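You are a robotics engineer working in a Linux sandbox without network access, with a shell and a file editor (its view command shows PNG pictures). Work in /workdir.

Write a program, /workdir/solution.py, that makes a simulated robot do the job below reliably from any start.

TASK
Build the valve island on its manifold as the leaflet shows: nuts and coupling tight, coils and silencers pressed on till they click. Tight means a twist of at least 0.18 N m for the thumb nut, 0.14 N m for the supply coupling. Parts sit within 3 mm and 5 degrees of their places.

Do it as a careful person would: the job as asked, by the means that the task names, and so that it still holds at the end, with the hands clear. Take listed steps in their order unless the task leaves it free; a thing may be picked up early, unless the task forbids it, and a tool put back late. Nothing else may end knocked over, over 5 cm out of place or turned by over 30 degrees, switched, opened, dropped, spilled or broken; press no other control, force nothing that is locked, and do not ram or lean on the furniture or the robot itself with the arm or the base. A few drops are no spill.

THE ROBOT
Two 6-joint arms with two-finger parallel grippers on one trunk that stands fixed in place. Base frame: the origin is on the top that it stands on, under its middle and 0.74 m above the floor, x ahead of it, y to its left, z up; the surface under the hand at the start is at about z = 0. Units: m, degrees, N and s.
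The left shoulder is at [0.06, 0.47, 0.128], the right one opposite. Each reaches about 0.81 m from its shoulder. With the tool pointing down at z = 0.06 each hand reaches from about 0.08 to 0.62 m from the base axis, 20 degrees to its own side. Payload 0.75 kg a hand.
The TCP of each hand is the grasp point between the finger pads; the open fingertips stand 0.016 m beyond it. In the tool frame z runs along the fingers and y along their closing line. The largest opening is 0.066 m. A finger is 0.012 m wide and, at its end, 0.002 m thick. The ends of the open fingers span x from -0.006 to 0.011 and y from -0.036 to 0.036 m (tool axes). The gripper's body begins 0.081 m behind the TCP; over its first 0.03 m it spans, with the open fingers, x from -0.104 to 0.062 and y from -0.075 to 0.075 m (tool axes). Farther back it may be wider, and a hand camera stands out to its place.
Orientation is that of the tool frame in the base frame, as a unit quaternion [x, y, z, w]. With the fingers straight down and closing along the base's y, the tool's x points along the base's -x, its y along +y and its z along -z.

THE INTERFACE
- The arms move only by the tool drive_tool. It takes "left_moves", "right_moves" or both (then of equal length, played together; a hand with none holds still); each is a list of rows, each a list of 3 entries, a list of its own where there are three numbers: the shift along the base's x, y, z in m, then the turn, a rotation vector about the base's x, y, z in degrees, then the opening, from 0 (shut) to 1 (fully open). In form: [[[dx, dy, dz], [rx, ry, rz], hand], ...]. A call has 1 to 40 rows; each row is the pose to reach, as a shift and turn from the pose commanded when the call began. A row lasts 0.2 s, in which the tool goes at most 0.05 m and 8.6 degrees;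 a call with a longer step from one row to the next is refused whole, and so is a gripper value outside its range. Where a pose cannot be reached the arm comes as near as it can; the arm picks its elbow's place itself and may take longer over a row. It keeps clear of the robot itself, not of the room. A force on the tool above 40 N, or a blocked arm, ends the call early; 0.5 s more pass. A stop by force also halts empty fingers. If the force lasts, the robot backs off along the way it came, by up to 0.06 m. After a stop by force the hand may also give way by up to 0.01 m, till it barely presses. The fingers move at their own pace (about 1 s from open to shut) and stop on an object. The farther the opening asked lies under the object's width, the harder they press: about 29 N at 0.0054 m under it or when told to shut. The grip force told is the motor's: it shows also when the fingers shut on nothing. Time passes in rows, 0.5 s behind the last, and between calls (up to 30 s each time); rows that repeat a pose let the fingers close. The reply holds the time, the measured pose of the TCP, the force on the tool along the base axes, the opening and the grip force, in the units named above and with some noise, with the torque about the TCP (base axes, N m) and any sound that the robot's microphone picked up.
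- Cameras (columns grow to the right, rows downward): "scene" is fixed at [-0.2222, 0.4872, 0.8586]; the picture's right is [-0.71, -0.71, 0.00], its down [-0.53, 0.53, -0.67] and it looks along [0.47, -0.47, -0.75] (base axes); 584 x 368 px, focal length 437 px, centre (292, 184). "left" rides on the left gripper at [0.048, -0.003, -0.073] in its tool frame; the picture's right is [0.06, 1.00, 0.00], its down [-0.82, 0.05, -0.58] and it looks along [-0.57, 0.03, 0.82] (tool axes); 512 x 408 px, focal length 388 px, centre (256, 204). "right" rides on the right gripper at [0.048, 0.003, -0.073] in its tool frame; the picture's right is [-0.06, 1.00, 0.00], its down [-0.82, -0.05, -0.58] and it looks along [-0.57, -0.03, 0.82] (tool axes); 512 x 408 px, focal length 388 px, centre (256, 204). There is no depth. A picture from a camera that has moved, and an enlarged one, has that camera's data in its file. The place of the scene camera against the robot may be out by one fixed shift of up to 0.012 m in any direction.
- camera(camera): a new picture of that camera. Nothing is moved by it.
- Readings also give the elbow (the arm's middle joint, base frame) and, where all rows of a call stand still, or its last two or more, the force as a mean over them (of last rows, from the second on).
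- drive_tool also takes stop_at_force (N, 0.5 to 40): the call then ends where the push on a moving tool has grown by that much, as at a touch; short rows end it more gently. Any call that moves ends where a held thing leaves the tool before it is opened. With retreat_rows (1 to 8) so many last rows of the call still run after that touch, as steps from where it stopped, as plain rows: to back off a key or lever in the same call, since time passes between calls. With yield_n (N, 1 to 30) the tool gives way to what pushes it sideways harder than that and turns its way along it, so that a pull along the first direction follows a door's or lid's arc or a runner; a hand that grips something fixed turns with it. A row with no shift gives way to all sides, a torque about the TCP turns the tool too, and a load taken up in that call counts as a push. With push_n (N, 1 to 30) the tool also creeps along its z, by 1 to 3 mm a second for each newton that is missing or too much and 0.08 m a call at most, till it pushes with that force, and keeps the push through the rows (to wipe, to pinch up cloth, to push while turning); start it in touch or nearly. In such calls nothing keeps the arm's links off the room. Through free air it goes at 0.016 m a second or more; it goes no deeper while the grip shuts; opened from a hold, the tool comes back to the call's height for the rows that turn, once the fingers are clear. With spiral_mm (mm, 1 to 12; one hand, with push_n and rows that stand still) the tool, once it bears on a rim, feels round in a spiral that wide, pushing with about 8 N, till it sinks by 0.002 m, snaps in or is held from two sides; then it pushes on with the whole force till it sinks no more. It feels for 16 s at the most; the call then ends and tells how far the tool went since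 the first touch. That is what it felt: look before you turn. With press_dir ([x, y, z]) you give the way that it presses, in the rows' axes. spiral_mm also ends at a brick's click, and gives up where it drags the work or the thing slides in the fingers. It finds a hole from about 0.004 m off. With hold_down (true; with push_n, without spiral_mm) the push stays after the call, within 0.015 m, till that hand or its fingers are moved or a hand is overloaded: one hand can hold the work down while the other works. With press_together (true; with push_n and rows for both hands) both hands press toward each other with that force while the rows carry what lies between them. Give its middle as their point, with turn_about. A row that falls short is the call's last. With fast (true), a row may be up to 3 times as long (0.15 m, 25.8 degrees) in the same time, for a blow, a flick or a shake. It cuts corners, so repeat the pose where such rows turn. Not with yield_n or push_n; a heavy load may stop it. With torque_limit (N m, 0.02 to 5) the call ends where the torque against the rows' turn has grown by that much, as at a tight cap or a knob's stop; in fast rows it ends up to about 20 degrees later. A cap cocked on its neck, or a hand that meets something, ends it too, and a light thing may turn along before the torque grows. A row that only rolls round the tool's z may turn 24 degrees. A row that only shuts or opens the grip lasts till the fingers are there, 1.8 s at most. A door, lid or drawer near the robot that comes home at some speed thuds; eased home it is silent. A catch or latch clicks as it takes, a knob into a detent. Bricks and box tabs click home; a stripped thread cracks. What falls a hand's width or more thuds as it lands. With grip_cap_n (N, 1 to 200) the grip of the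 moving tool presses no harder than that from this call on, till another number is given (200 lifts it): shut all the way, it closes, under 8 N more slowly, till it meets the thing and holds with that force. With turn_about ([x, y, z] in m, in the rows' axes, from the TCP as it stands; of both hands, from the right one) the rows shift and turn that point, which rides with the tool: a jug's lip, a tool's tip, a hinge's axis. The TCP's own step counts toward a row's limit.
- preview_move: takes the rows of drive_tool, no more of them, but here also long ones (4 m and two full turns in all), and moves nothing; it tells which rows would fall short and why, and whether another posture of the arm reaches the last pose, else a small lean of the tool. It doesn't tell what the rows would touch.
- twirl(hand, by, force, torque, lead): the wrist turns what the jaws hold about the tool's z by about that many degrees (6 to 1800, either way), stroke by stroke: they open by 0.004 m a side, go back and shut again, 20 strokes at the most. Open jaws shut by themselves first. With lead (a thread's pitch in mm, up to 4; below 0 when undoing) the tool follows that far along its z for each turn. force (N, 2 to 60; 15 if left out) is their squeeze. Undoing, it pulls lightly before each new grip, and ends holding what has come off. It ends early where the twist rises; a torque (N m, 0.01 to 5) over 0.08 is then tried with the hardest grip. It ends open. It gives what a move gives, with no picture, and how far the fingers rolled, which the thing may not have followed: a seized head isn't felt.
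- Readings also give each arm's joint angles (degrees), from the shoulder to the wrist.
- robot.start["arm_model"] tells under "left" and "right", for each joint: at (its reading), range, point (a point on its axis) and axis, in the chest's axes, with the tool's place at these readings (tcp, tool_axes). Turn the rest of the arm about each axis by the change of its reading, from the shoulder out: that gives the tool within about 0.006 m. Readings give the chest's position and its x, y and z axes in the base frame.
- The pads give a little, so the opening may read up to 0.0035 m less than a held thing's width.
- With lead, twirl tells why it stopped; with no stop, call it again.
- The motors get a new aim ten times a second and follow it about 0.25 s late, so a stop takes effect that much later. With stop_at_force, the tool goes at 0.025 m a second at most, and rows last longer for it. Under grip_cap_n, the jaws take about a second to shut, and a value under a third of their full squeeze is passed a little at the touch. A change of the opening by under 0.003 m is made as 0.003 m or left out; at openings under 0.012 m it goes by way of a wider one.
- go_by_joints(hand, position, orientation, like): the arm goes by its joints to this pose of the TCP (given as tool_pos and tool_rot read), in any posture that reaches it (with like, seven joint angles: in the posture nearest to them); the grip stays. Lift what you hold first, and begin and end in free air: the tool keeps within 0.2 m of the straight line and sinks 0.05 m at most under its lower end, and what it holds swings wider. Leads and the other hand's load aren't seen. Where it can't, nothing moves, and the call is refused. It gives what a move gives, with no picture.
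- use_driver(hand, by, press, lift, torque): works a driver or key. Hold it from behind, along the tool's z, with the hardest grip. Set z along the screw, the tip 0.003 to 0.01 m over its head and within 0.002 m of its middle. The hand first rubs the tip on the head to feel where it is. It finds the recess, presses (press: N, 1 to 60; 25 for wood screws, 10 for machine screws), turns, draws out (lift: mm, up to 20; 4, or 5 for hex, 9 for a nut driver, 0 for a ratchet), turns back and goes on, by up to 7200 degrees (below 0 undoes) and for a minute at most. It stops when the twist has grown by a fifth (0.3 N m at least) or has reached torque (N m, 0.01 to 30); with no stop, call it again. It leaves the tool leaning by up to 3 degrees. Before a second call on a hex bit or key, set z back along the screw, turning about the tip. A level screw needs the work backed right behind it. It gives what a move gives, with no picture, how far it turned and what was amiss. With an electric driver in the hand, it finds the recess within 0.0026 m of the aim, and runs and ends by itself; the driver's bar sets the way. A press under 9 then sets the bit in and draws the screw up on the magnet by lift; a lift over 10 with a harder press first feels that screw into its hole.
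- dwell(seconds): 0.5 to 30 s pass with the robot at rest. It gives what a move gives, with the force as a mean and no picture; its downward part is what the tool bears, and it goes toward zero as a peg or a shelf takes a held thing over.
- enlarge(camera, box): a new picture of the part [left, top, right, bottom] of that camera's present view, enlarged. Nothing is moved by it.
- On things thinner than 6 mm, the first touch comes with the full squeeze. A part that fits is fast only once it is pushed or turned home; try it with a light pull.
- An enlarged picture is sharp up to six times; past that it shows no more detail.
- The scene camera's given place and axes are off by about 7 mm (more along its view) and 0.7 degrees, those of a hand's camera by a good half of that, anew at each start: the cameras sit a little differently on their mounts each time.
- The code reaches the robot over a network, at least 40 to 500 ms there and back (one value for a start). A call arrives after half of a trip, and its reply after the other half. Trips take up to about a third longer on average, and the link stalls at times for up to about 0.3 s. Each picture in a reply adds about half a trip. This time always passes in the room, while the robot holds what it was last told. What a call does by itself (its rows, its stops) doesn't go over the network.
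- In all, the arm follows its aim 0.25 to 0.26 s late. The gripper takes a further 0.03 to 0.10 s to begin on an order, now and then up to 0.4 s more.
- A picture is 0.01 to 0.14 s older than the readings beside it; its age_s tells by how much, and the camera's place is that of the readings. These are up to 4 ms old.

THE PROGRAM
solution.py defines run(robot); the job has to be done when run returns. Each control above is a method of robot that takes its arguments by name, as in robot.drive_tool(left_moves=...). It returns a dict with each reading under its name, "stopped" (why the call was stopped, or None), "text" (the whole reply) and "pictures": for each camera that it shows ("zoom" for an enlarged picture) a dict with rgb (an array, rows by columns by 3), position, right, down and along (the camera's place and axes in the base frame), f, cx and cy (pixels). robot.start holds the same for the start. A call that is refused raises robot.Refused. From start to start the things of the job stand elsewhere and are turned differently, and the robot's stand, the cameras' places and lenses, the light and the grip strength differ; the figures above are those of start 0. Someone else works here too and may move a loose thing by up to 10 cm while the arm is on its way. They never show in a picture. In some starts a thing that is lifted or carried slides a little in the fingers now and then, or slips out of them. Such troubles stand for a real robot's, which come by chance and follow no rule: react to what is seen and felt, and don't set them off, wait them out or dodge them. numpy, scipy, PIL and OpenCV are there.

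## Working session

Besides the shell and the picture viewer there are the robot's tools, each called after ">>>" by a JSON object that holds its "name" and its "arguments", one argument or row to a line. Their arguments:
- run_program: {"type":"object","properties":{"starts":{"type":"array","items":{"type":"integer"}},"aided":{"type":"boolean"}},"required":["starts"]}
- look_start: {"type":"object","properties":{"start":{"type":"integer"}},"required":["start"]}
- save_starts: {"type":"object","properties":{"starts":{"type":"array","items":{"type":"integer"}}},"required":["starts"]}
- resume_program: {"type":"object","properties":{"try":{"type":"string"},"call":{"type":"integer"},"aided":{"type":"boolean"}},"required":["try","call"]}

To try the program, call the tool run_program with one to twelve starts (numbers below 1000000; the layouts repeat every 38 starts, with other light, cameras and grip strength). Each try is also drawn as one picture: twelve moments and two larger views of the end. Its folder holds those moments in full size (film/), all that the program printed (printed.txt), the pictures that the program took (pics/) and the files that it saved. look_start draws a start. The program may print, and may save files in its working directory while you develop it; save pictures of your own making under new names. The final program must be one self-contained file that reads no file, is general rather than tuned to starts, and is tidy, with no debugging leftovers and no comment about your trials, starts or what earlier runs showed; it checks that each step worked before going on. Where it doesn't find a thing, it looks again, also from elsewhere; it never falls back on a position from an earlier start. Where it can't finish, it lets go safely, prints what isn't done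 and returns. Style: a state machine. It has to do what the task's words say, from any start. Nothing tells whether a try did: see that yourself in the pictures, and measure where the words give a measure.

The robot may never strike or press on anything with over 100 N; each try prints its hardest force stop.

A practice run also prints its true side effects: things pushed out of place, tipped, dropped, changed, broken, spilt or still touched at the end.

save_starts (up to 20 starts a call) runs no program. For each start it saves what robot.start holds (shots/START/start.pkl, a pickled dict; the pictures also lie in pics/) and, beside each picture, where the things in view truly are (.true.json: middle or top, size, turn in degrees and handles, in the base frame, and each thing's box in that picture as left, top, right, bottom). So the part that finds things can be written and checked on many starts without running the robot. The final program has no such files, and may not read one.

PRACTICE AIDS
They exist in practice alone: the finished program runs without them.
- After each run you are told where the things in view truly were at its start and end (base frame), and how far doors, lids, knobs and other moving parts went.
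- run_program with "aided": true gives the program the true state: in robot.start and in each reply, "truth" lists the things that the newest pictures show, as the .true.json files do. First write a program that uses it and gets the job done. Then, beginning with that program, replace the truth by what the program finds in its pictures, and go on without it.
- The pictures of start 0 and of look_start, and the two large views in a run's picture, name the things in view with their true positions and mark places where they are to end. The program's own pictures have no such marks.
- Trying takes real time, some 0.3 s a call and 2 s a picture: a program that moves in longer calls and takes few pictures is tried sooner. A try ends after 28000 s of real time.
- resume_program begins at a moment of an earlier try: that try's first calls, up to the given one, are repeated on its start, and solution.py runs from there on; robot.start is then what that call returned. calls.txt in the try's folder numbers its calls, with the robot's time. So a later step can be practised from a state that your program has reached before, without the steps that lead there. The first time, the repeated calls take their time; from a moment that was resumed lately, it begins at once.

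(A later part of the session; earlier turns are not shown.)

```bash
cd /workdir; cat src/d_chain.py src/e_arm.py src/f_things.py
```

```text
# ---------------------------------------------------------------------------------------------
# The arm's chain: waist, shoulder, elbow, forearm roll, wrist pitch, wrist roll.
# ---------------------------------------------------------------------------------------------

JOINTS = [0, 1, 3, 4, 5, 6]


def about(axis, angle):
    """Rotation matrices about a coordinate axis (0, 1, 2) for an array of angles."""
    c, s = np.cos(np.multiply(angle, RAD)), np.sin(np.multiply(angle, RAD))
    R = np.zeros(np.shape(angle) + (3, 3))
    i, j = (axis + 1) % 3, (axis + 2) % 3
    R[..., axis, axis] = 1
    R[..., i, i], R[..., i, j], R[..., j, i], R[..., j, j] = c, -s, s, c
    return R


class Chain:
    """Forward and inverse kinematics for arrays of joint angles, measured from the arm model."""

    def __init__(self, model, chest):
        at = np.array(model["at"])[JOINTS]
        point = (np.array(model["point"])[JOINTS] + chest) * 1000
        self.range = np.array(model["range"])[JOINTS]
        self.range[4, 0] = 10    # the wrist stays bent down, clear of its straight posture
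        self.hand = np.sign(model["axis"][0][2])
        self.shoulder = point[1]
        self.upper = norm(point[2] - point[1])
        self.fore = norm(point[4] - point[2])
        self.tool = norm((np.array(model["tcp"]) + chest) * 1000 - point[4])
        out, _, up = (point[2] - point[1]) @ about(2, self.hand * at[0])
        self.crank = np.degrees(np.arctan2(out, up)) - at[1]

    def links(self, q):
        """The elbow's and the wrist's places, the forearm's axes and the tool's pose."""
        q = np.asarray(q, float)
        waist = about(2, self.hand * q[..., 0])
        elbow = self.shoulder + self.upper * (waist @ about(1, q[..., 1] + self.crank))[..., 2]
        fore = waist @ about(1, q[..., 1] + q[..., 2]) @ about(2, self.hand * q[..., 3])
        wrist = elbow + self.fore * fore[..., 2]
        T = np.zeros(q.shape[:-1] + (4, 4))
        T[..., :3, :3] = fore @ about(1, q[..., 4]) @ about(2, self.hand * q[..., 5])
        T[..., :3, 3] = wrist + self.tool * T[..., :3, 2]
        T[..., 3, 3] = 1
        return elbow, wrist, fore, T

    def forward(self, q):
        return self.links(q)[3]

    def inverse(self, T):
        """Joint angles with the elbow up and the wrist bent down; out of reach the elbow is NaN."""
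        v = T[..., :3, 3] - self.tool * T[..., :3, 2] - self.shoulder
        waist = np.degrees(np.arctan2(v[..., 1], v[..., 0]))
        reach = np.linalg.norm(v, axis=-1)
        cosine = (reach ** 2 - self.upper ** 2 - self.fore ** 2) / (2 * self.upper * self.fore)
        bend = np.arccos(np.clip(cosine, -1, 1))
        lean = np.arccos(v[..., 2] / reach) - np.arctan2(self.fore * np.sin(bend), self.upper + self.fore * np.cos(bend))
        shoulder = np.degrees(lean) - self.crank
        elbow = np.degrees(bend) + self.crank
        R = np.swapaxes(about(2, waist) @ about(1, shoulder + elbow), -1, -2) @ T[..., :3, :3]
        roll = np.degrees(np.arctan2(R[..., 1, 2], R[..., 0, 2]))
        pitch = np.degrees(np.arccos(np.clip(R[..., 2, 2], -1, 1)))
        twist = np.degrees(np.arctan2(R[..., 2, 1], -R[..., 2, 0]))
        elbow = np.where(cosine > 1, np.nan, elbow)
        return np.stack([self.hand * waist, shoulder, elbow, self.hand * roll, pitch, self.hand * twist], -1)

    def spare_reach(self, T):
        return self.upper + self.fore - np.linalg.norm(T[..., :3, 3] - self.tool * T[..., :3, 2] - self.shoulder, axis=-1)

    def jacobian(self, q):
        """The tool's shift and turn (base axes) for a degree of each joint."""
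        T = self.forward(np.vstack([q, q + 0.01 * np.eye(6)]))
        turns = Rotation.from_matrix(T[1:, :3, :3] @ T[0, :3, :3].T).as_rotvec(degrees=True)
        return np.c_[T[1:, :3, 3] - T[0, :3, 3], turns].T / 0.01


# ---------------------------------------------------------------------------------------------
# Moving an arm. Its joints stick within a band round their command, so each move leads them by
# that slack and then takes the lead back, which leaves them at rest where they are wanted.
# ---------------------------------------------------------------------------------------------

DOWN = spin(Y, 180)
OPEN = 66.0
STIFFNESS = np.array([43, 265, 227, 10, 37, 10]) * RAD    # N m for a degree of each joint


class Trouble(Exception):
    """A step did not go as it should."""


class Dropped(Trouble):
    """The part is no longer in the hand."""


def pose_in(reply, name):
    return pose(np.multiply(reply[name + "_tool_pos"], 1000),
                Rotation.from_quat(reply[name + "_tool_rot"]).as_matrix())


def camera_in(picture):
    axes = np.c_[picture["right"], picture["down"], picture["along"]]
    return pose(np.multiply(picture["position"], 1000), Rotation.from_matrix(axes).as_matrix())


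class Arm:
    """One arm with its hand and camera. Joint angles q are as read; poses are the true ones."""

    def __init__(self, robot, name):
        self.robot, self.name = robot, name
        start = robot.start
        model = start["arm_model"][name]
        self.chain = Chain(model, np.array(start["chest position"]))
        self.q = np.array(model["at"])[JOINTS]
        self.given_mount = inv(self.chain.forward(self.q)) @ camera_in(start["pictures"][name])
        self.mount = self.given_mount
        self.offset = np.zeros(6)
        self.drift = np.eye(4)    # what the last close look added to the calibration
        self.lag = np.zeros(6)
        self.opening = OPEN
        self.clicked = False
        self.read(start)

    def read(self, reply):
        q = np.array(reply[self.name + "_joint angles"])[JOINTS]
        T, near = pose_in(reply, self.name), self.chain.forward(q)
        weights = 1 / np.array([0.1, 0.1, 0.1, 0.06, 0.06, 0.06])
        gap = np.r_[T[:3, 3] - near[:3, 3], turn_of(T @ inv(near))]
        A = np.vstack([self.chain.jacobian(q) * weights[:, None], np.eye(6) / 0.04])
        self.q = q + np.linalg.lstsq(A, np.r_[gap * weights, np.zeros(6)], rcond=None)[0]
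        self.width = 1000 * reply[self.name + "_gripper_width"]
        self.twist = -np.array(reply[self.name + "_torque"]) @ T[:3, 2]    # against a clockwise roll
        self.clicked |= any(sound in str(reply.get("heard")) for sound in ("snap", "click"))
        self.reply = reply

    def tool_at(self, q):
        return self.drift @ self.chain.forward(q + self.offset)

    @property
    def tool(self):
        return self.tool_at(self.q)

    @property
    def rolled(self):
        """The wrist's roll, clockwise as seen from behind the hand."""
        return self.chain.hand * self.q[5]

    def joints_for(self, T):
        q = self.chain.inverse(inv(self.drift) @ T) - self.offset
        q[..., 5] = wrap(q[..., 5])
        return q

    def stretch(self, q):
        return np.linalg.norm((self.chain.links(q)[1] - self.chain.shoulder)[..., :2], axis=-1) - 450

    def slack(self, q):
        return np.array([0.17, 1.12, 0.47, 0.19, 0.26, 0.2]) + np.multiply.outer(self.stretch(q), [0, 0.0019, 0, 0, 0, 0])

    def sag(self, q):
        return np.array([0, -1.25, -0.3, 0, 0, 0]) + np.multiply.outer(self.stretch(q), [0, -0.003, 0, 0, 0, 0])

    def path(self, q0, q1, step=40.0, turn=8.0):
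        """Joint angles from q0 to q1 along which the tool swings evenly round the waist."""
        def between(s):
            q = q0 + np.multiply.outer(s, q1 - q0)
            T = self.tool_at(q)
            ends = self.tool_at(np.array([q0, q1]))[:, :3, 3] - self.chain.shoulder
            radius, bearing, height = (np.interp(s, [0, 1], v) for v in (
                np.hypot(ends[:, 0], ends[:, 1]), np.unwrap(np.arctan2(ends[:, 1], ends[:, 0])), ends[:, 2]))
            T[:, :3, 3] = self.chain.shoulder + np.c_[radius * np.cos(bearing), radius * np.sin(bearing), height]
            even = self.joints_for(T)
            even[:, 5] = q[:, 5] + wrap(even[:, 5] - q[:, 5])
            return np.where(np.isnan(even).any(1, keepdims=True), q, even)

        T = self.tool_at(between(np.linspace(0, 1, 9)))
        length = np.linalg.norm(np.diff(T[:, :3, 3], axis=0), axis=1).sum()
        swing = sum(norm(turn_of(b @ inv(a))) for a, b in zip(T, T[1:]))
        count = int(max(1, np.ceil(length / step), np.ceil(swing / turn)))
        steps = np.ones(count) if count < 3 else np.r_[0.35, 0.7, np.ones(count - 2), 0.7, 0.35]
        return between(np.r_[0, np.cumsum(steps)] / steps.sum())

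    def play(self, aims, **options):
        """Commands the joints through these angles; tells why that was stopped, if it was."""
        aims = np.vstack([self.q + self.lag, aims])
        poses = list(self.chain.forward(aims + self.sag(aims)))
        track = poses[:1]
        for a, b in zip(poses, poses[1:]):
            gap, turn = b[:3, 3] - a[:3, 3], turn_of(b @ inv(a))
            count = int(max(norm(gap) / 49.5, norm(turn) / 8.5)) + 1
            track += [pose(a[:3, 3] + gap * s, pose(turn=turn * s)[:3, :3] @ a[:3, :3])
                      for s in np.arange(1, count + 1) / count]
        for first in range(0, len(track) - 1, 40):
            base = track[first]
            rows = [[((T[:3, 3] - base[:3, 3]) / 1000).tolist(), turn_of(T @ inv(base)).tolist(), self.opening / OPEN]
                    for T in track[first + 1:first + 41]]
            self.read(self.robot.drive_tool(**{self.name + "_moves": rows}, **options))
            if self.reply["stopped"]:
                self.lag = -self.sag(self.q)
                if "left the tool" in self.reply["stopped"]:
                    raise Dropped(f"the part slipped out of the {self.name} hand")
                return self.reply["stopped"]
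        self.lag = aims[-1] - self.q
        return None

    def follow(self, path, hold=1, free=True, **options):
        """Follows a path of joint angles that begins where the arm is, and comes to rest."""
        moves = np.diff(path, axis=0)
        ways = np.zeros_like(moves)
        for i, move in enumerate(moves):
            ways[i] = np.where(np.abs(move) > 0.015, np.sign(move), ways[i - 1])
        led = path + np.vstack([ways[:1], ways]) * self.slack(path)
        stop = self.play(np.vstack([led] + [led[-1]] * hold + [path[-1]]), **options)
        if free and not stop:
            self.lag = np.zeros(6)
        return stop

    def go(self, T, step=40.0, **options):
        return self.follow(self.path(self.q, self.joints_for(T), step), **options)

    def step(self, change, **options):
        """Moves single joints a little; the others stay stuck where they are."""
        return self.follow(np.array([self.q, self.q + change]), **options)

    def nudge(self, point, goal, facing):
        """Brings a point of the tool over a goal, and turns the tool about the upright by `facing`,
        by the wrist's joints alone."""
        J = self.chain.jacobian(self.q + self.offset)[:, 3:]
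        here = apply(self.tool, point)
        rows = np.vstack([(J[:3] + np.cross(J[3:].T * RAD, here - self.tool[:3, 3]).T)[:2], J[5]])
        change = np.linalg.solve(rows.T @ rows + 0.02 * np.eye(3), rows.T @ np.r_[(goal - here)[:2], facing])
        return self.step(np.r_[0, 0, 0, np.where(np.abs(change) > 0.1, 0.8 * change, 0)])

    def dip(self, depth, **options):
        """Lowers the tool a little by the shoulder alone."""
        return self.step(np.eye(6)[1] * -depth / self.chain.jacobian(self.q + self.offset)[2, 1], **options)

    def lead_for(self, force):
        """How far the joints' aims must lead them for the tool to press straight down with a force."""
        torques = -force * self.chain.jacobian(self.q + self.offset)[2] / RAD / 1000
        return torques / STIFFNESS + self.slack(self.q) * np.clip(torques / 0.5, -1, 1)

    def push(self, force, posture=None, rows=4):
        """Presses straight down, from where the tool is or from a posture near it; below 0 it pulls."""
        aim = (self.q if posture is None else posture) + self.lead_for(force)
        return self.play(np.linspace(self.q + self.lag, aim, rows + 1)[np.r_[1:rows + 1, rows]])

    def roll(self, angle, pace=8.2, **options):
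        """Rolls the wrist about the tool's z, leaving the other joints' aims as they are."""
        shares = np.linspace(0, 1, int(abs(angle) / pace) + 2)[1:]
        return self.play(self.q + self.lag + np.outer(shares, np.eye(6)[5] * self.chain.hand * angle), **options)

    def grip(self, opening, **options):
        self.opening = float(np.clip(opening, 0, OPEN))
        return self.play([self.q + self.lag], **options)

    def view_of(self, picture):
        """The picture as a view; its camera's pose is also the finest reading of the joints."""
        self.q = self.chain.inverse(camera_in(picture) @ inv(self.given_mount))
        view = View(picture, self.tool @ self.mount)
        view.arm, view.q, view.width = self, self.q, self.width
        return view

    def look(self):
        return self.view_of(self.robot.camera(camera=self.name)["pictures"][self.name])

    def enlarge(self, view, points, border=1.25):
        """An enlarged picture of these points, from where the view was taken."""
        pixels = np.clip(view.project(points)[0], 0, view.size)
        low, high = pixels.min(0), pixels.max(0)
        size = view.size * np.clip(border * ((high - low) / view.size).max(), 1 / 6, 1)
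        corner = np.clip((low + high - size) / 2, 0, view.size - size)
        box = [int(round(v)) for v in (*corner, *(corner + size))]
        return self.view_of(self.robot.enlarge(camera=self.name, box=box)["pictures"]["zoom"])


# ---------------------------------------------------------------------------------------------
# The things. The manifold's x runs from its supply end along the stations, its y to the rear.
# A part's frame lies in its underside and is parallel to the manifold's when it is fitted.
# ---------------------------------------------------------------------------------------------

DECK = 44.0
STATIONS = [(-57, 0), (-19, 0), (19, 0), (57, 0)]
STUDS = [(-98, -18), (98, -18)]
EXHAUSTS = [(-98, 25), (98, 25)]
SUPPLY = (-140, 4)
PLATE = (-185, 145, -51.8, 55.8)
BLOCK = (-162.1, 122.1, -36.1, 40.1)
STEP, HEAD, STEM_Y, STEM_TOP, STUD_TOP, BAR_HEIGHT = 22.0, 34.0, 11.0, 60.0, 42.0, 10.0


def manifold_shape():
    s = Shape()
    s.prism(rounded(*PLATE, 6), 0, 12.4, "black", crease=0.1, rim=0.6, foot=0.3)
    s.loft([(rounded(*BLOCK), 12.4), (rounded(*BLOCK), DECK - 1.2), (rounded(*np.add(BLOCK, [1.2, -1.2] * 2)), DECK)],
           "metal", rim=0.5, crease=0.15, foot=0.3)

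    def pin(x, y, radius, tip, height, chamfer, bore):
        at = shift(x, y, DECK)
        s.lathe([(radius, 0), (radius, height - chamfer), (tip, height)], "brass", at=at, crease=0, foot=0)
        s.patch(circle(bore, 16), height, "bore", at=at)

    for x, _ in STATIONS:
        pin(x, -14, 4.35, 2.64, 8, 2.4, 2.14)
        pin(x, 14, 2.83, 1.09, 8, 2.4, 0.7)
        s.lathe([(6.2, 0), (6.2, 3.3)], "blue", at=shift(x + 6, BLOCK[2], DECK - 17.5) @ spin(X, 90), crease=0, foot=0)
    for x, y in EXHAUSTS:
        pin(x, y, 4.88, 3.12, 10, 2.5, 2.4)
    pin(*SUPPLY, 5.86, 4.64, 9.3, 1.5, 3.26)
    for x, y in STUDS:
        at = shift(x, y, DECK)
        s.prism(circle(6.2, 6), 0, 20, "metal", at=at, rim=0.5, foot=0.5, crease=0.2)
        s.lathe([(3.7, 20), (3.7, STUD_TOP - 2), (2.9, STUD_TOP)], "metal", at=at, rim=0.4, crease=0, foot=0)
    for x in (-175, 135):
        for y in (-42, 46):
            s.lathe([(4.3, 0), (4.3, 3.5), (3.5, 4.6)], "white", at=shift(x, y, 12.4), crease=0, rim=0.5)
    return s.done()


def valve_shape(look):
    s = Shape()
    s.prism(rounded(-12, 12, -27, 27, 1.5), 0, STEP, look, foot=0.5)
    s.prism(rounded(-12, 12, -7, 27, 1.5), STEP, HEAD, "black", foot=0)
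    s.band(rounded(-12.05, 12.05, -7.05, 27.05, 1.5), STEP, "white", weight=0.7)
    s.lathe([(4.5, HEAD), (4.5, STEM_TOP - 3.2), (2.7, STEM_TOP)], "metal", at=shift(y=STEM_Y), foot=0, crease=0.5, rim=0.6)
    return s.done()


def blank_shape():
    s = Shape()
    s.prism(rounded(-12, 12, -27, 27, 1.5), 0, STEP, "black", foot=0.5, crease=0.15)
    s.prism(rounded(-12, 12, 4, 27, 1.5), STEP, 30, "black", foot=0, crease=0.15)
    return s.done()


def bar_shape():
    s = Shape(2)
    s.prism(rounded(-110, 110, -8, 8, 4.5), 0, BAR_HEIGHT, "blue", foot=0.4, crease=0.15)
    for x, _ in STUDS:
        s.patch(circle(4.65, 16), BAR_HEIGHT, "black", at=shift(x), weight=2)
    return s.done()


def nut_shape():
    s = Shape()
    s.lathe([(6.5, 0), (6.5, 4)], "brass", foot=0.6)
    s.lathe([(13, 4), (13, 15)], "brass", sides=30, foot=0.6)
    for height, at in ((15, np.eye(4)), (0, spin(X, 180))):
        s.patch(circle(4.45, 24), height, "bore", at=at, weight=3)
    return s.done()


def coil_shape():
    s = Shape()
    s.prism(rounded(-12, 12, -14, 14.5, 3.3), 0, 28, "black", foot=0.5)
    s.prism(rounded(-10, 10, 15, 27, 1.5), 1.2, 19.2, "amber", foot=0.7, crease=0.1)
    s.patch(circle(2.4, 16), 19.4, "red", at=shift(y=21))
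    for height, at in ((28, np.eye(4)), (0, spin(X, 180))):
        s.patch(circle(5.2, 24), height, "black", at=at)
    return s.done()


def silencer_shape():
    s = Shape()
    s.lathe([(9.45, 0), (9.45, 10.8)], "black", crease=0.1)
    s.lathe([(9.55, 10.8), (8, 37), (6, 39)], "amber", crease=0.1, foot=0)
    s.band(circle(9.6, 24), 10.8, "bore")
    return s.done()


def coupling_shape():
    s = Shape()
    s.loft([(circle(r, 6), z) for r, z in ((12.95, 0), (13.86, 1), (13.86, 14.8), (12.95, 15.8))], "metal", crease=0.5)
    s.lathe([(7.8, 15.8), (7.8, 19.1), (5.8, 20.2)], "metal", foot=0, crease=0.2)
    s.lathe([(5.8, 20.2), (5.8, 26), (4.5, 27), (4.5, 29), (5.8, 30), (5.8, 31), (4.5, 37)], "metal", foot=0, crease=0.2)
    s.patch(circle(3, 12), 37, "black")
    s.patch(circle(5.9, 6), 0, "black", at=spin(X, 180))
    return s.done()


@lru_cache(maxsize=None)
def fingers(opening):
    """The fingers in the tool's frame."""
    s = Shape(1.5)
    for side in (1, -1):
        def ring(x0, x1, inner, outer):
            return rounded(x0, x1, *sorted((side * (opening / 2 + inner), side * (opening / 2 + outer))))
        s.loft([(ring(-20.2, 18.2, 4.94, 23.17), -34.8), (ring(-1.8, 8.2, -0.27, 1.03), 15.2)], "black", crease=0, foot=0)
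        s.loft([(ring(-26, 31, 5, 29), -62), (ring(-20.2, 18.2, 4.94, 23.17), -34.8)], "black", rim=0, crease=0)
    return s.done()


def wrist_shape():
    """The gripper's rail, its two cameras and the wrist, in the tool's frame."""
    s = Shape(4)
    s.prism(rounded(-26, 26, -62, 62), -81, -62, "black")
    s.prism(rounded(-26, 26, -77, 77), -112, -81, "black")
    s.prism(rounded(26, 64, -14, 14), -100, -74, "black")
    s.prism(rounded(-110, -26, -30, 30), -150, -98, "black")
    return s.lathe([(42, -240), (42, -112)], "black", sides=8).done()


def leaflet_shape():
    """The leaflet on its stand; the frame lies in the middle of its front foot."""
    s = Shape(4).loft([(rounded(-210, 210, 0, 8), 0), (rounded(-210, 210, 132, 145), 265)], "white", crease=0)
    return s.prism(rounded(-210, 210, 0, 193), 0, 3, "white", crease=0).done()


MANIFOLD = manifold_shape()
WRIST = wrist_shape()
LEAFLET = leaflet_shape()
MAST = (Shape(4).lathe([(60, 0), (60, 42), (46, 44), (46, 100)], "metal", sides=12)
        .loft([(circle(30, 8), 100), (circle(30, 8) - (120, 0), 700)], "metal").done())
ARM_STAND = (Shape(4).prism(circle(112, 16), 0, 24, "black").prism(rounded(-230, 0, -45, 45), 0, 40, "black")
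             .lathe([(70, 24), (70, 80), (52, 90), (52, 170)], "black", sides=12).done())
```

```bash
cd /workdir; cat src/f_zkinds.py src/g_calib.py src/h_map.py src/i_parts.py
```

```text
# ---------------------------------------------------------------------------------------------
# The kinds of parts: how each can lie and how it can be gripped.
# ---------------------------------------------------------------------------------------------

TIP = 15.2
TILTS = [0, 180] + [side * tilt for tilt in (15, 30, 42, 48, 54, 60, 75, 90, 105, 120, 132, 138, 150, 165) for side in (1, -1)]


def grips(centre, closing, width, depth, cost=0.0, tilts=TILTS, pad=3.0):
    """Grips (tool's pose, width, cost) round a centre, with the fingertips `depth` beyond it."""
    down = -Z if abs(closing[2]) < 0.5 else Y
    return [(pose(centre, np.c_[np.cross(y, down), y, down]) @ spin(Y, tilt) @ shift(-pad, 0, depth - TIP), width, cost)
            for y in (closing, -closing) for tilt in tilts]


def round_grips(height, width, depth, step, first=0, **options):
    return [grip for angle in range(first, 180, step)
            for grip in grips((0, 0, height), spin(Z, angle)[:3, 0], width, depth, **options)]


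def resting(shape, turn):
    """The shape, turned so, on the table with its middle over the origin."""
    T = turn @ pose(-shape.middle)
    return shift(z=-apply(T, shape.corners)[:, 2].min()) @ T


class Kind:
    """A kind of part. It looks the same again after a turn by `period` degrees, is made fast by
    `fixing`, and goes onto its seat with the tool leaning by `lean` at most. It is laid out in one
    of the `usual` turns, and may also lie in the `fallen` ones."""

    def __init__(self, name, shape, ways_to_grip, fixing, usual, fallen, period=360, lean=0, tight=0.0, thread=0.0):
        self.name, self.shape, self.fixing, self.period, self.lean = name, shape, fixing, period, lean
        self.tight, self.thread = tight, thread
        self.round = period < 90
        self.rests = [resting(shape, turn) for turn in usual + fallen]
        self.usual = self.rests[:len(usual)]
        self.grips, self.widths, self.grip_costs = (np.array(column) for column in zip(*ways_to_grip))


VALVE_GRIPS = grips((0, 4, 25), X, 24, 7) + grips((0, 0, 13), Y, 54, 6, cost=0.3)
BLANK_GRIPS = grips((0, 2, 17), X, 24, 5) + grips((0, 0, 13), Y, 54, 6, cost=0.3)
# The bar is held with its shorter end away from the camera, where the camera sees that end's hole.
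BAR_GRIPS = [grip for x in (-19, 19) for grip in grips((x, 0, 6), Y, 16, 3.5, tilts=[0, 180, 12, -12]) if inv(grip[0])[0, 3] > 0]
COIL_GRIPS = grips((0, 0, 20), X, 24, 6) + grips((0, 0, 14), X, 24, 5, cost=1) + grips((0, 0, 14), Z, 28, 4, cost=1)
SILENCER_GRIPS = round_grips(26, 17.4, 6, 30, tilts=TILTS[:4]) + round_grips(20, 18, 4.5, 30, tilts=TILTS[4:])
# What is screwed on is held on the wrist's axis.
NUT_GRIPS = round_grips(10, 26, 5.5, 30, tilts=[0], pad=0) + round_grips(9.5, 26, 4.5, 30, tilts=TILTS[1:])
COUPLING_GRIPS = round_grips(11, 26, 5, 60, tilts=[0], pad=0) + round_grips(9, 26, 5, 60, 30, tilts=TILTS[2:])

UPRIGHT, INVERTED = np.eye(4), spin(X, 180)
SIDEWAYS = [spin(axis, angle) for axis in (Y, X) for angle in (90, -90)]
SILVER = Kind("silver valve", valve_shape("white"), VALVE_GRIPS, "set", [UPRIGHT], SIDEWAYS + [spin(X, 133)], lean=30)
RED = Kind("red valve", valve_shape("red"), VALVE_GRIPS, "set", [UPRIGHT], SIDEWAYS + [spin(X, 133)], lean=30)
BLANK = Kind("blanking block", blank_shape(), BLANK_GRIPS, "set", [UPRIGHT], SIDEWAYS + [spin(X, 165.5)], lean=30)
BAR = Kind("clamp bar", bar_shape(), BAR_GRIPS, "set", [UPRIGHT], [], period=180, lean=15)
NUT = Kind("thumb nut", nut_shape(), NUT_GRIPS, "screw", [UPRIGHT], [INVERTED, spin(Y, 90)], period=12, tight=0.18, thread=7.4)
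COIL = Kind("coil", coil_shape(), COIL_GRIPS, "snap", [UPRIGHT], SIDEWAYS + [INVERTED], lean=15)
SILENCER = Kind("silencer", silencer_shape(), SILENCER_GRIPS, "snap", [spin(Y, 93.4), UPRIGHT], [], period=15)
COUPLING = Kind("supply coupling", coupling_shape(), COUPLING_GRIPS, "screw", [spin(Y, 90), UPRIGHT], [spin(Y, 107)], period=60, tight=0.14, thread=7)
COUPLING.rests[0][2, 3], COUPLING.rests[2][2, 3] = 12.0, 16.4    # it lies a little lower than its corners tell
SMALL_KINDS = [SILVER, RED, BLANK, NUT, COIL, SILENCER, COUPLING]


# ---------------------------------------------------------------------------------------------
# Calibration: the joints' offsets, the cameras' mounts and the manifold's place, from sightings
# of the fingers and of the manifold, which stands level on the table.
# ---------------------------------------------------------------------------------------------

OFFSET_SPREAD = np.array([1.5, 1.0, 1.0, 3.5, 2.5, 2.5])
MOUNT_SPREAD = np.array([4, 4, 4, 0.4, 0.4, 0.4])


def whitener(information, floor):
    """Scales a twist's error to unit spread, given that no fit is better than `floor`."""
    covariance = np.linalg.inv(information + 1e-6 * np.eye(6)) + np.diag(np.square(floor))
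    return np.linalg.cholesky(np.linalg.inv(covariance)).T


def place_on_table(x, y, angle):
    return shift(x, y) @ spin(Z, angle)


class Calibration:
    def __init__(self, arms):
        self.arms = arms
        self.manifold = None
        self.finger_sightings = {}
        self.sightings = []

    def sight_fingers(self, arm, views):
        """The fingers are what stays dark in all views; their outline tells the camera's mount."""
        lightest = np.max([cv2.GaussianBlur(view.rgb * view.gain, (0, 0), 0.8) for view in views], axis=0)
        picture = dict(rgb=np.minimum(lightest, 130), f=views[0].f, cx=views[0].centre[0] + 0.5, cy=views[0].centre[1] + 0.5)
        view = View(picture, DOWN @ arm.given_mount)
        shape, prior = fingers(round(arm.width)), belief([5, 5, 5, 0.4, 0.4, 0.4])
        starts = [search(shape, shift(z=z) @ DOWN, view, [], 12, 0.6)[0] for z in (-8, -4, 0, 4, 8)]
        best = max((fit(shape, DOWN, [view], prior, (), (3, 2, 1, 0.5), T) for T in starts), key=lambda f: f.amount)
        arm.mount = inv(best.T) @ view.camera
        self.finger_sightings[arm] = (inv(arm.mount), whitener(best.information + prior, [0.5, 0.2, 0.5, 0.3, 0.3, 0.3]))
        return best.quality

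    def sight_manifold(self, view, found):
        self.sightings.append((view.arm, view.q, inv(view.camera) @ found.T,
                               whitener(found.information, [0.6, 0.6, 0.6, 0.3, 0.2, 0.15])))

    def errors(self, values):
        manifold = inv(place_on_table(*values[:3]))
        errors = []
        for arm, own in zip(self.arms, values[3:].reshape(-1, 12)):
            mount = arm.given_mount @ from_twist(own[6:])
            seen, scale = self.finger_sightings[arm]
            errors += [own[:6] / OFFSET_SPREAD, own[6:] / MOUNT_SPREAD, scale @ twist_of(mount @ seen)]
            errors += [scale @ twist_of(manifold @ arm.chain.forward(q + own[:6]) @ mount @ seen)
                       for by, q, seen, scale in self.sightings if by is arm]
        return np.concatenate(errors)

    def solve(self):
        values = np.concatenate([[*self.manifold[:2, 3], heading(self.manifold)]] +
                                [np.r_[arm.offset, twist_of(inv(arm.given_mount) @ arm.mount)] for arm in self.arms])
        values = least_squares(self.errors, values, loss="soft_l1", f_scale=2.0, x_scale="jac", max_nfev=25).x
        self.manifold = place_on_table(*values[:3])
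        for arm, own in zip(self.arms, values[3:].reshape(-1, 12)):
            arm.offset, arm.mount, arm.drift = own[:6], arm.given_mount @ from_twist(own[6:]), np.eye(4)


def refresh(views):
    """Gives earlier views the cameras' poses as they are known now."""
    for view in views:
        view.camera = view.arm.tool_at(view.q) @ view.arm.mount


def as_seen(view, T, place, turn):
    """The information on a known thing's pose, when the camera is out by about so much."""
    A = adjoint(inv(view.camera) @ T)
    return A.T @ belief([place] * 3 + [turn] * 3) @ A


def seek_manifold(view, guesses, blockers, span):
    """The best fit of the manifold within `span` of any of the guesses."""
    tries = [search(MANIFOLD, T, view, blockers, span, max(span / 18, 0.5)) + (T,) for T in guesses]
    fits = []
    for start, _, T in sorted(tries, key=lambda item: -item[1])[:3]:
        start = search(MANIFOLD, start, view, blockers, span / 5, max(span / 40, 0.3))[0]
        reaches = [r for r in (8, 5, 3, 2, 1.2, 0.7) if r <= max(span / 4, 2)]
        fits.append(fit(MANIFOLD, T, [view], as_seen(view, T, 2 + span / 4, 0.5 + span / 16), blockers, reaches, start))
    return max(fits, key=lambda f: f.amount)


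# ---------------------------------------------------------------------------------------------
# The table from above: where the manifold and the leaflet stand, and where else something lies.
# ---------------------------------------------------------------------------------------------

TABLE = (-40, 680, -660, 660)


def cover(view, shape, T, grow=0):
    """The pixels of a view that a shape covers."""
    mask = np.zeros(view.rgb.shape[:2], np.uint8)
    for hull in shape.hulls:
        c = apply(inv(view.camera) @ T, hull[4])
        front, back = c[c[:, 2] > 10], c[c[:, 2] <= 10]
        if len(front):
            cuts = [a + (back - a) * ((a[2] - 10) / (a[2] - back[:, 2:])) for a in front]
            c = np.vstack([front] + cuts)
            outline = cv2.convexHull((view.centre + view.f * c[:, :2] / c[:, 2:]).astype(np.float32))
            cv2.fillConvexPoly(mask, np.round(outline).astype(np.int32), 1)
    return cv2.dilate(mask, cv2.getStructuringElement(cv2.MORPH_ELLIPSE, (2 * grow + 1,) * 2)) > 0


def own_fingers(view, margin=1.5):
    return fingers(round(view.width)), view.camera @ inv(view.arm.mount), margin


def covered(view, things, grow):
    return np.any([cover(view, shape, T, grow) for shape, T, *_ in things + [own_fingers(view)]], axis=0)


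def robot_stands(arms):
    return [(MAST, np.eye(4))] + [(ARM_STAND, shift(*arm.chain.shoulder[:2])) for arm in arms]


def grid(cell):
    xs, ys = np.arange(TABLE[0], TABLE[1], cell), np.arange(TABLE[2], TABLE[3], cell)
    return np.stack(np.meshgrid(xs, ys, indexing="ij"), -1).astype(float)


def from_above(view, z, cell, hidden, image=None):
    """The view's colours (or another image of it) on the level z, NaN where it shows none."""
    image = view.blurred(cell / 3) if image is None else image
    cells = grid(cell)
    pixels, depth = view.project(np.dstack([cells, np.full(cells.shape[:2], z)]))
    seen = view.inside(pixels) & (depth > 30)
    column, row = np.moveaxis(np.clip(np.round(pixels), 0, view.size - 1).astype(int), -1, 0)
    return np.where((seen & ~hidden[row, column])[..., None], image[row, column], np.nan)


def middling(maps):
    return np.ma.median(np.ma.masked_invalid(maps), axis=0).filled(np.nan)


def best_places(layers, angles, cell):
    """Poses on the table, best first, at which the kernels fit their maps: (map, kernel) pairs,
    each kernel a function of x and y in the thing's frame."""
    cells, found = grid(cell), []
    span = np.arange(-260, 260 + cell, cell)
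    around = np.stack(np.meshgrid(span, span, 0, indexing="ij"), -1)[:, :, 0]
    for angle in angles:
        x, y, _ = np.moveaxis(apply(spin(Z, -angle), around), -1, 0)
        score = sum(cv2.filter2D(np.nan_to_num(image).astype(np.float32), -1, kernel(x, y).astype(np.float32),
                                 borderType=cv2.BORDER_CONSTANT) for image, kernel in layers)
        at = np.unravel_index(np.argmax(score), score.shape)
        found.append((score[at], place_on_table(*cells[at], angle)))
    return [T for _, T in sorted(found, key=lambda item: -item[0])]


def within(x, y, box, grow=0):
    return (x > box[0] - grow) & (x < box[1] + grow) & (y > box[2] - grow) & (y < box[3] + grow)


def evenly(mask):
    return mask / mask.sum()


def guess_manifold(views, stands):
    """A light block within a black rim, within the grey table."""
    low, high = (np.array([from_above(view, z, 4, covered(view, stands, 4)).mean(2) for view in views]) for z in (10, DECK))
    dark = np.clip((70 - np.fmin.reduce(low)) / 25, -1, 1)
    light = np.clip((np.fmax.reduce(high) - 120) / 40, -1, 1)
    layers = [(dark, lambda x, y: evenly(within(x, y, PLATE) & ~within(x, y, BLOCK))
               - 0.7 * evenly(within(x, y, PLATE, 24) & ~within(x, y, PLATE, 8))),
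              (light, lambda x, y: 0.5 * evenly(within(x, y, BLOCK)))]
    return best_places(layers, np.arange(0, 180, 2.5), 4)[0]


def guess_leaflet(views, things):
    """Paper, lighter and warmer than the table, that begins at a straight foot."""
    maps = [from_above(view, 0, 4, covered(view, things, 4)) for view in views]
    colour = middling(maps)
    colour = colour / np.nanmedian(colour, axis=(0, 1))
    paper = np.clip(2 * (colour[..., 0] - 1.15) + 6 * (colour[..., 0] - colour[..., 2] - 0.08), -1, 1)
    face = (-210, 210, 0, 40)
    layers = [(paper, lambda x, y: evenly(within(x, y, face)) - 0.7 * evenly(within(x, y, (-210, 210, -30, 0)))
               - 0.3 * evenly(within(x, y, (-240, 240, -30, 30)) & (np.abs(x) > 210)))]
    return best_places(layers, np.arange(-150, -30, 1.5), 4)[0]


# ---------------------------------------------------------------------------------------------
# Recognising the loose parts by their colours and their edges.
# ---------------------------------------------------------------------------------------------

class Colours:
    """How each pixel of a view differs from the bare table, and how well it suits each look."""

    def __init__(self, view, hidden):
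        rgb = view.blurred(0.7) + 4
        small = cv2.resize(rgb, None, fx=0.25, fy=0.25, interpolation=cv2.INTER_AREA)
        free = cv2.resize(hidden.astype(np.float32), small.shape[1::-1], interpolation=cv2.INTER_AREA) == 0
        free &= (np.ptp(small, axis=2) < 0.3 * small.mean(2)) & (small.mean(2) > 45)
        table = usual = np.median(small[free], axis=0) if free.any() else np.full(3, 120.0)
        sigma = 0.25 * 30 * view.f / view.camera[2, 3]
        for tolerance in (0.5, 0.25, 0.18):
            weight = (free & (np.abs(np.log(small / table)).max(2) < tolerance)).astype(np.float32)
            table = ((cv2.GaussianBlur(small * weight[..., None], (0, 0), sigma) + 0.01 * usual)
                     / (cv2.GaussianBlur(weight, (0, 0), sigma) + 0.01)[..., None])
        r, g, b = np.moveaxis(rgb / cv2.resize(table, rgb.shape[1::-1]), -1, 0)
        level, warmth = (r + g + b) / 3, (r - b) / (r + b + 0.3)
        hue = (g - b) / np.maximum(r - b, 0.05)
        warm, cool = ramp(warmth, 0.08, 0.22), ramp(warmth, -0.12, -0.25)
        grey = 1 - warm - cool
        dark, light = grey * ramp(level, 0.72, 0.45), grey * ramp(level, 1.12, 1.4)
        plain = grey - dark - light
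        suits = {
            "black": dark - 0.25 * plain - 0.5 * light - warm - cool,
            "white": light + 0.05 * plain - 0.1 * dark - warm - cool,
            "metal": 0.6 * light + 0.3 * dark - 0.05 * plain - warm - cool,
            "brass": warm * (2 * ramp(hue, 0.4, 0.65) - 0.7) - 0.7 * plain - 0.3 * dark - cool,
            "amber": warm * (2 * ramp(hue, 0.15, 0.35) * ramp(hue, 0.9, 0.72) - 0.7) - 0.7 * plain - 0.3 * (dark + light) - cool,
            "red": warm * (2.3 * ramp(hue, 0.35, 0.15) - 0.8) - 0.7 * plain - 0.3 * (dark + light) - cool,
            "blue": 1.3 * cool - 0.6 * plain - warm,
            "bore": dark,
        }
        self.suits = np.dstack([suits[look] for look in LOOKS]).astype(np.float32) * ~hidden[..., None]
        self.odd = np.dstack([1 - plain, cool]).astype(np.float32)
        self.view, self.hidden = view, hidden

    def share_seen(self, place, radius=24):
        """How much of the table round a place the view shows."""
        pixels, depth = self.view.project(np.c_[place + np.vstack([circle(radius, 12), circle(radius / 3, 6)]), np.full(18, 10)])
        column, row = np.clip(pixels, 0, self.view.size - 1).astype(int).T
        return (self.view.inside(pixels) & (depth > 30) & ~self.hidden[row, column]).mean()

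    def score(self, shape, T, shifts):
        """For each shift of its image (pixels): the area (mm2) on which the shape's colours show."""
        eye = apply(inv(T), self.view.camera[:3, 3])
        facing = np.einsum("ij,ij->i", unit(eye - shape.spots[:, :3]), shape.spots[:, 3:6])
        spots, facing = shape.spots[facing > 0.15], facing[facing > 0.15]
        shown = ~shape.hides(eye, spots[:, :3] + 0.05 * spots[:, 3:6], -0.02)
        spots, facing = spots[shown], facing[shown]
        pixels = self.view.project(apply(T, spots[:, :3]))[0][:, None] + shifts
        column, row = np.moveaxis(np.clip(np.round(pixels), 0, self.view.size - 1).astype(int), -1, 0)
        suits = self.suits[row, column, spots[:, 7:].astype(int)] * self.view.inside(pixels)
        return (facing * spots[:, 6]) @ suits


def odd_places(colours):
    """Places on the table where something is to be seen, the clearest first."""
    odd = middling([from_above(c.view, 10, 3, c.hidden, c.odd)[..., 0] for c in colours])
    odd = cv2.GaussianBlur(np.nan_to_num(odd).astype(np.float32), (0, 0), 2.6)
    odd -= median_filter(odd, size=(1, 61))
    peaks = (odd == maximum_filter(odd, size=13)) & (odd > 0.12)
    return grid(3)[peaks][np.argsort(-odd[peaks])]


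def guess_bar(colours):
    blue = middling([from_above(c.view, BAR_HEIGHT, 4, c.hidden, c.odd) @ [0.3, 1] for c in colours])
    box = (-110, 110, -8, 8)
    kernel = lambda x, y: evenly(within(x, y, box)) - evenly(within(x, y, box, 24) & ~within(x, y, box, 6))
    return best_places([(blue, kernel)], np.arange(0, 180, 2.5), 4)[0]


def evidence(shape, T, colours, blockers, span, step):
    """Slides the shape across a view: its best pose, and how much speaks for it there."""
    view = colours.view
    c = Contour(shape, T, view, blockers, most=120)
    if len(c.index) < 10:
        return T, 0.0
    scale = np.median(c.scale)
    offsets = np.arange(-span, span + step / 2, step) * scale
    shifts = np.array(np.meshgrid(offsets, offsets)).reshape(2, -1).T
    response = c.response(c.pixels[:, None] + shifts, max(1.0, round(1.2 * step * scale) / 2))
    edges = (c.weight * np.where(c.look[:, 3] > 0, 1, 0.6)) @ (response - 0.3) * 5 / scale
    scores = edges + colours.score(shape, T, shifts) / 25
    middle = apply(T, shape.middle)
    place = view.on_level(view.project(middle)[0] + shifts[np.argmax(scores)], middle[2])
    return pose(place - middle) @ T, scores.max()


def on_table(T, spread=10.0, lift=1.0):
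    """The information on the pose of a part that rests on the table."""
    A = np.kron(np.eye(2), T[:3, :3])
    return A.T @ belief([spread, spread, lift, 0.7, 0.7, 15]) @ A


def recognise(place, colours, blockers, kinds, fallen=(), span=18):
    """What may lie near this place: (evidence, kind, pose) for each kind, the likeliest first.
    The kinds in `fallen` may lie in any way."""
    found = []
    for kind in kinds:
        step = 4 if kind is BAR else 20
        tries = [shift(*place) @ spin(Z, angle) @ rest for rest in (kind.rests if kind in fallen else kind.usual)
                 for angle in range(0, kind.period if abs(rest[2, 2]) > 0.99 else 360, step)]
        tries = [[evidence(kind.shape, T, c, blockers(c.view), span, 3) for c in colours] for T in tries]
        results = []
        for starts in sorted(tries, key=lambda row: -sum(score for _, score in row))[:6 if kind in fallen else 3]:
            poses = [fit(kind.shape, T, [c.view], on_table(T), blockers(c.view), (4, 2.5, 1.5)).T for (T, _), c in zip(starts, colours)]
            scores = [evidence(kind.shape, T, c, blockers(c.view), 0, 1)[1] for T, c in zip(poses, colours)]
            results.append((np.mean(scores), kind, poses[np.argmax(scores)]))
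        found.append(max(results, key=lambda item: item[0]))
    return sorted(found, key=lambda item: -item[0])
```

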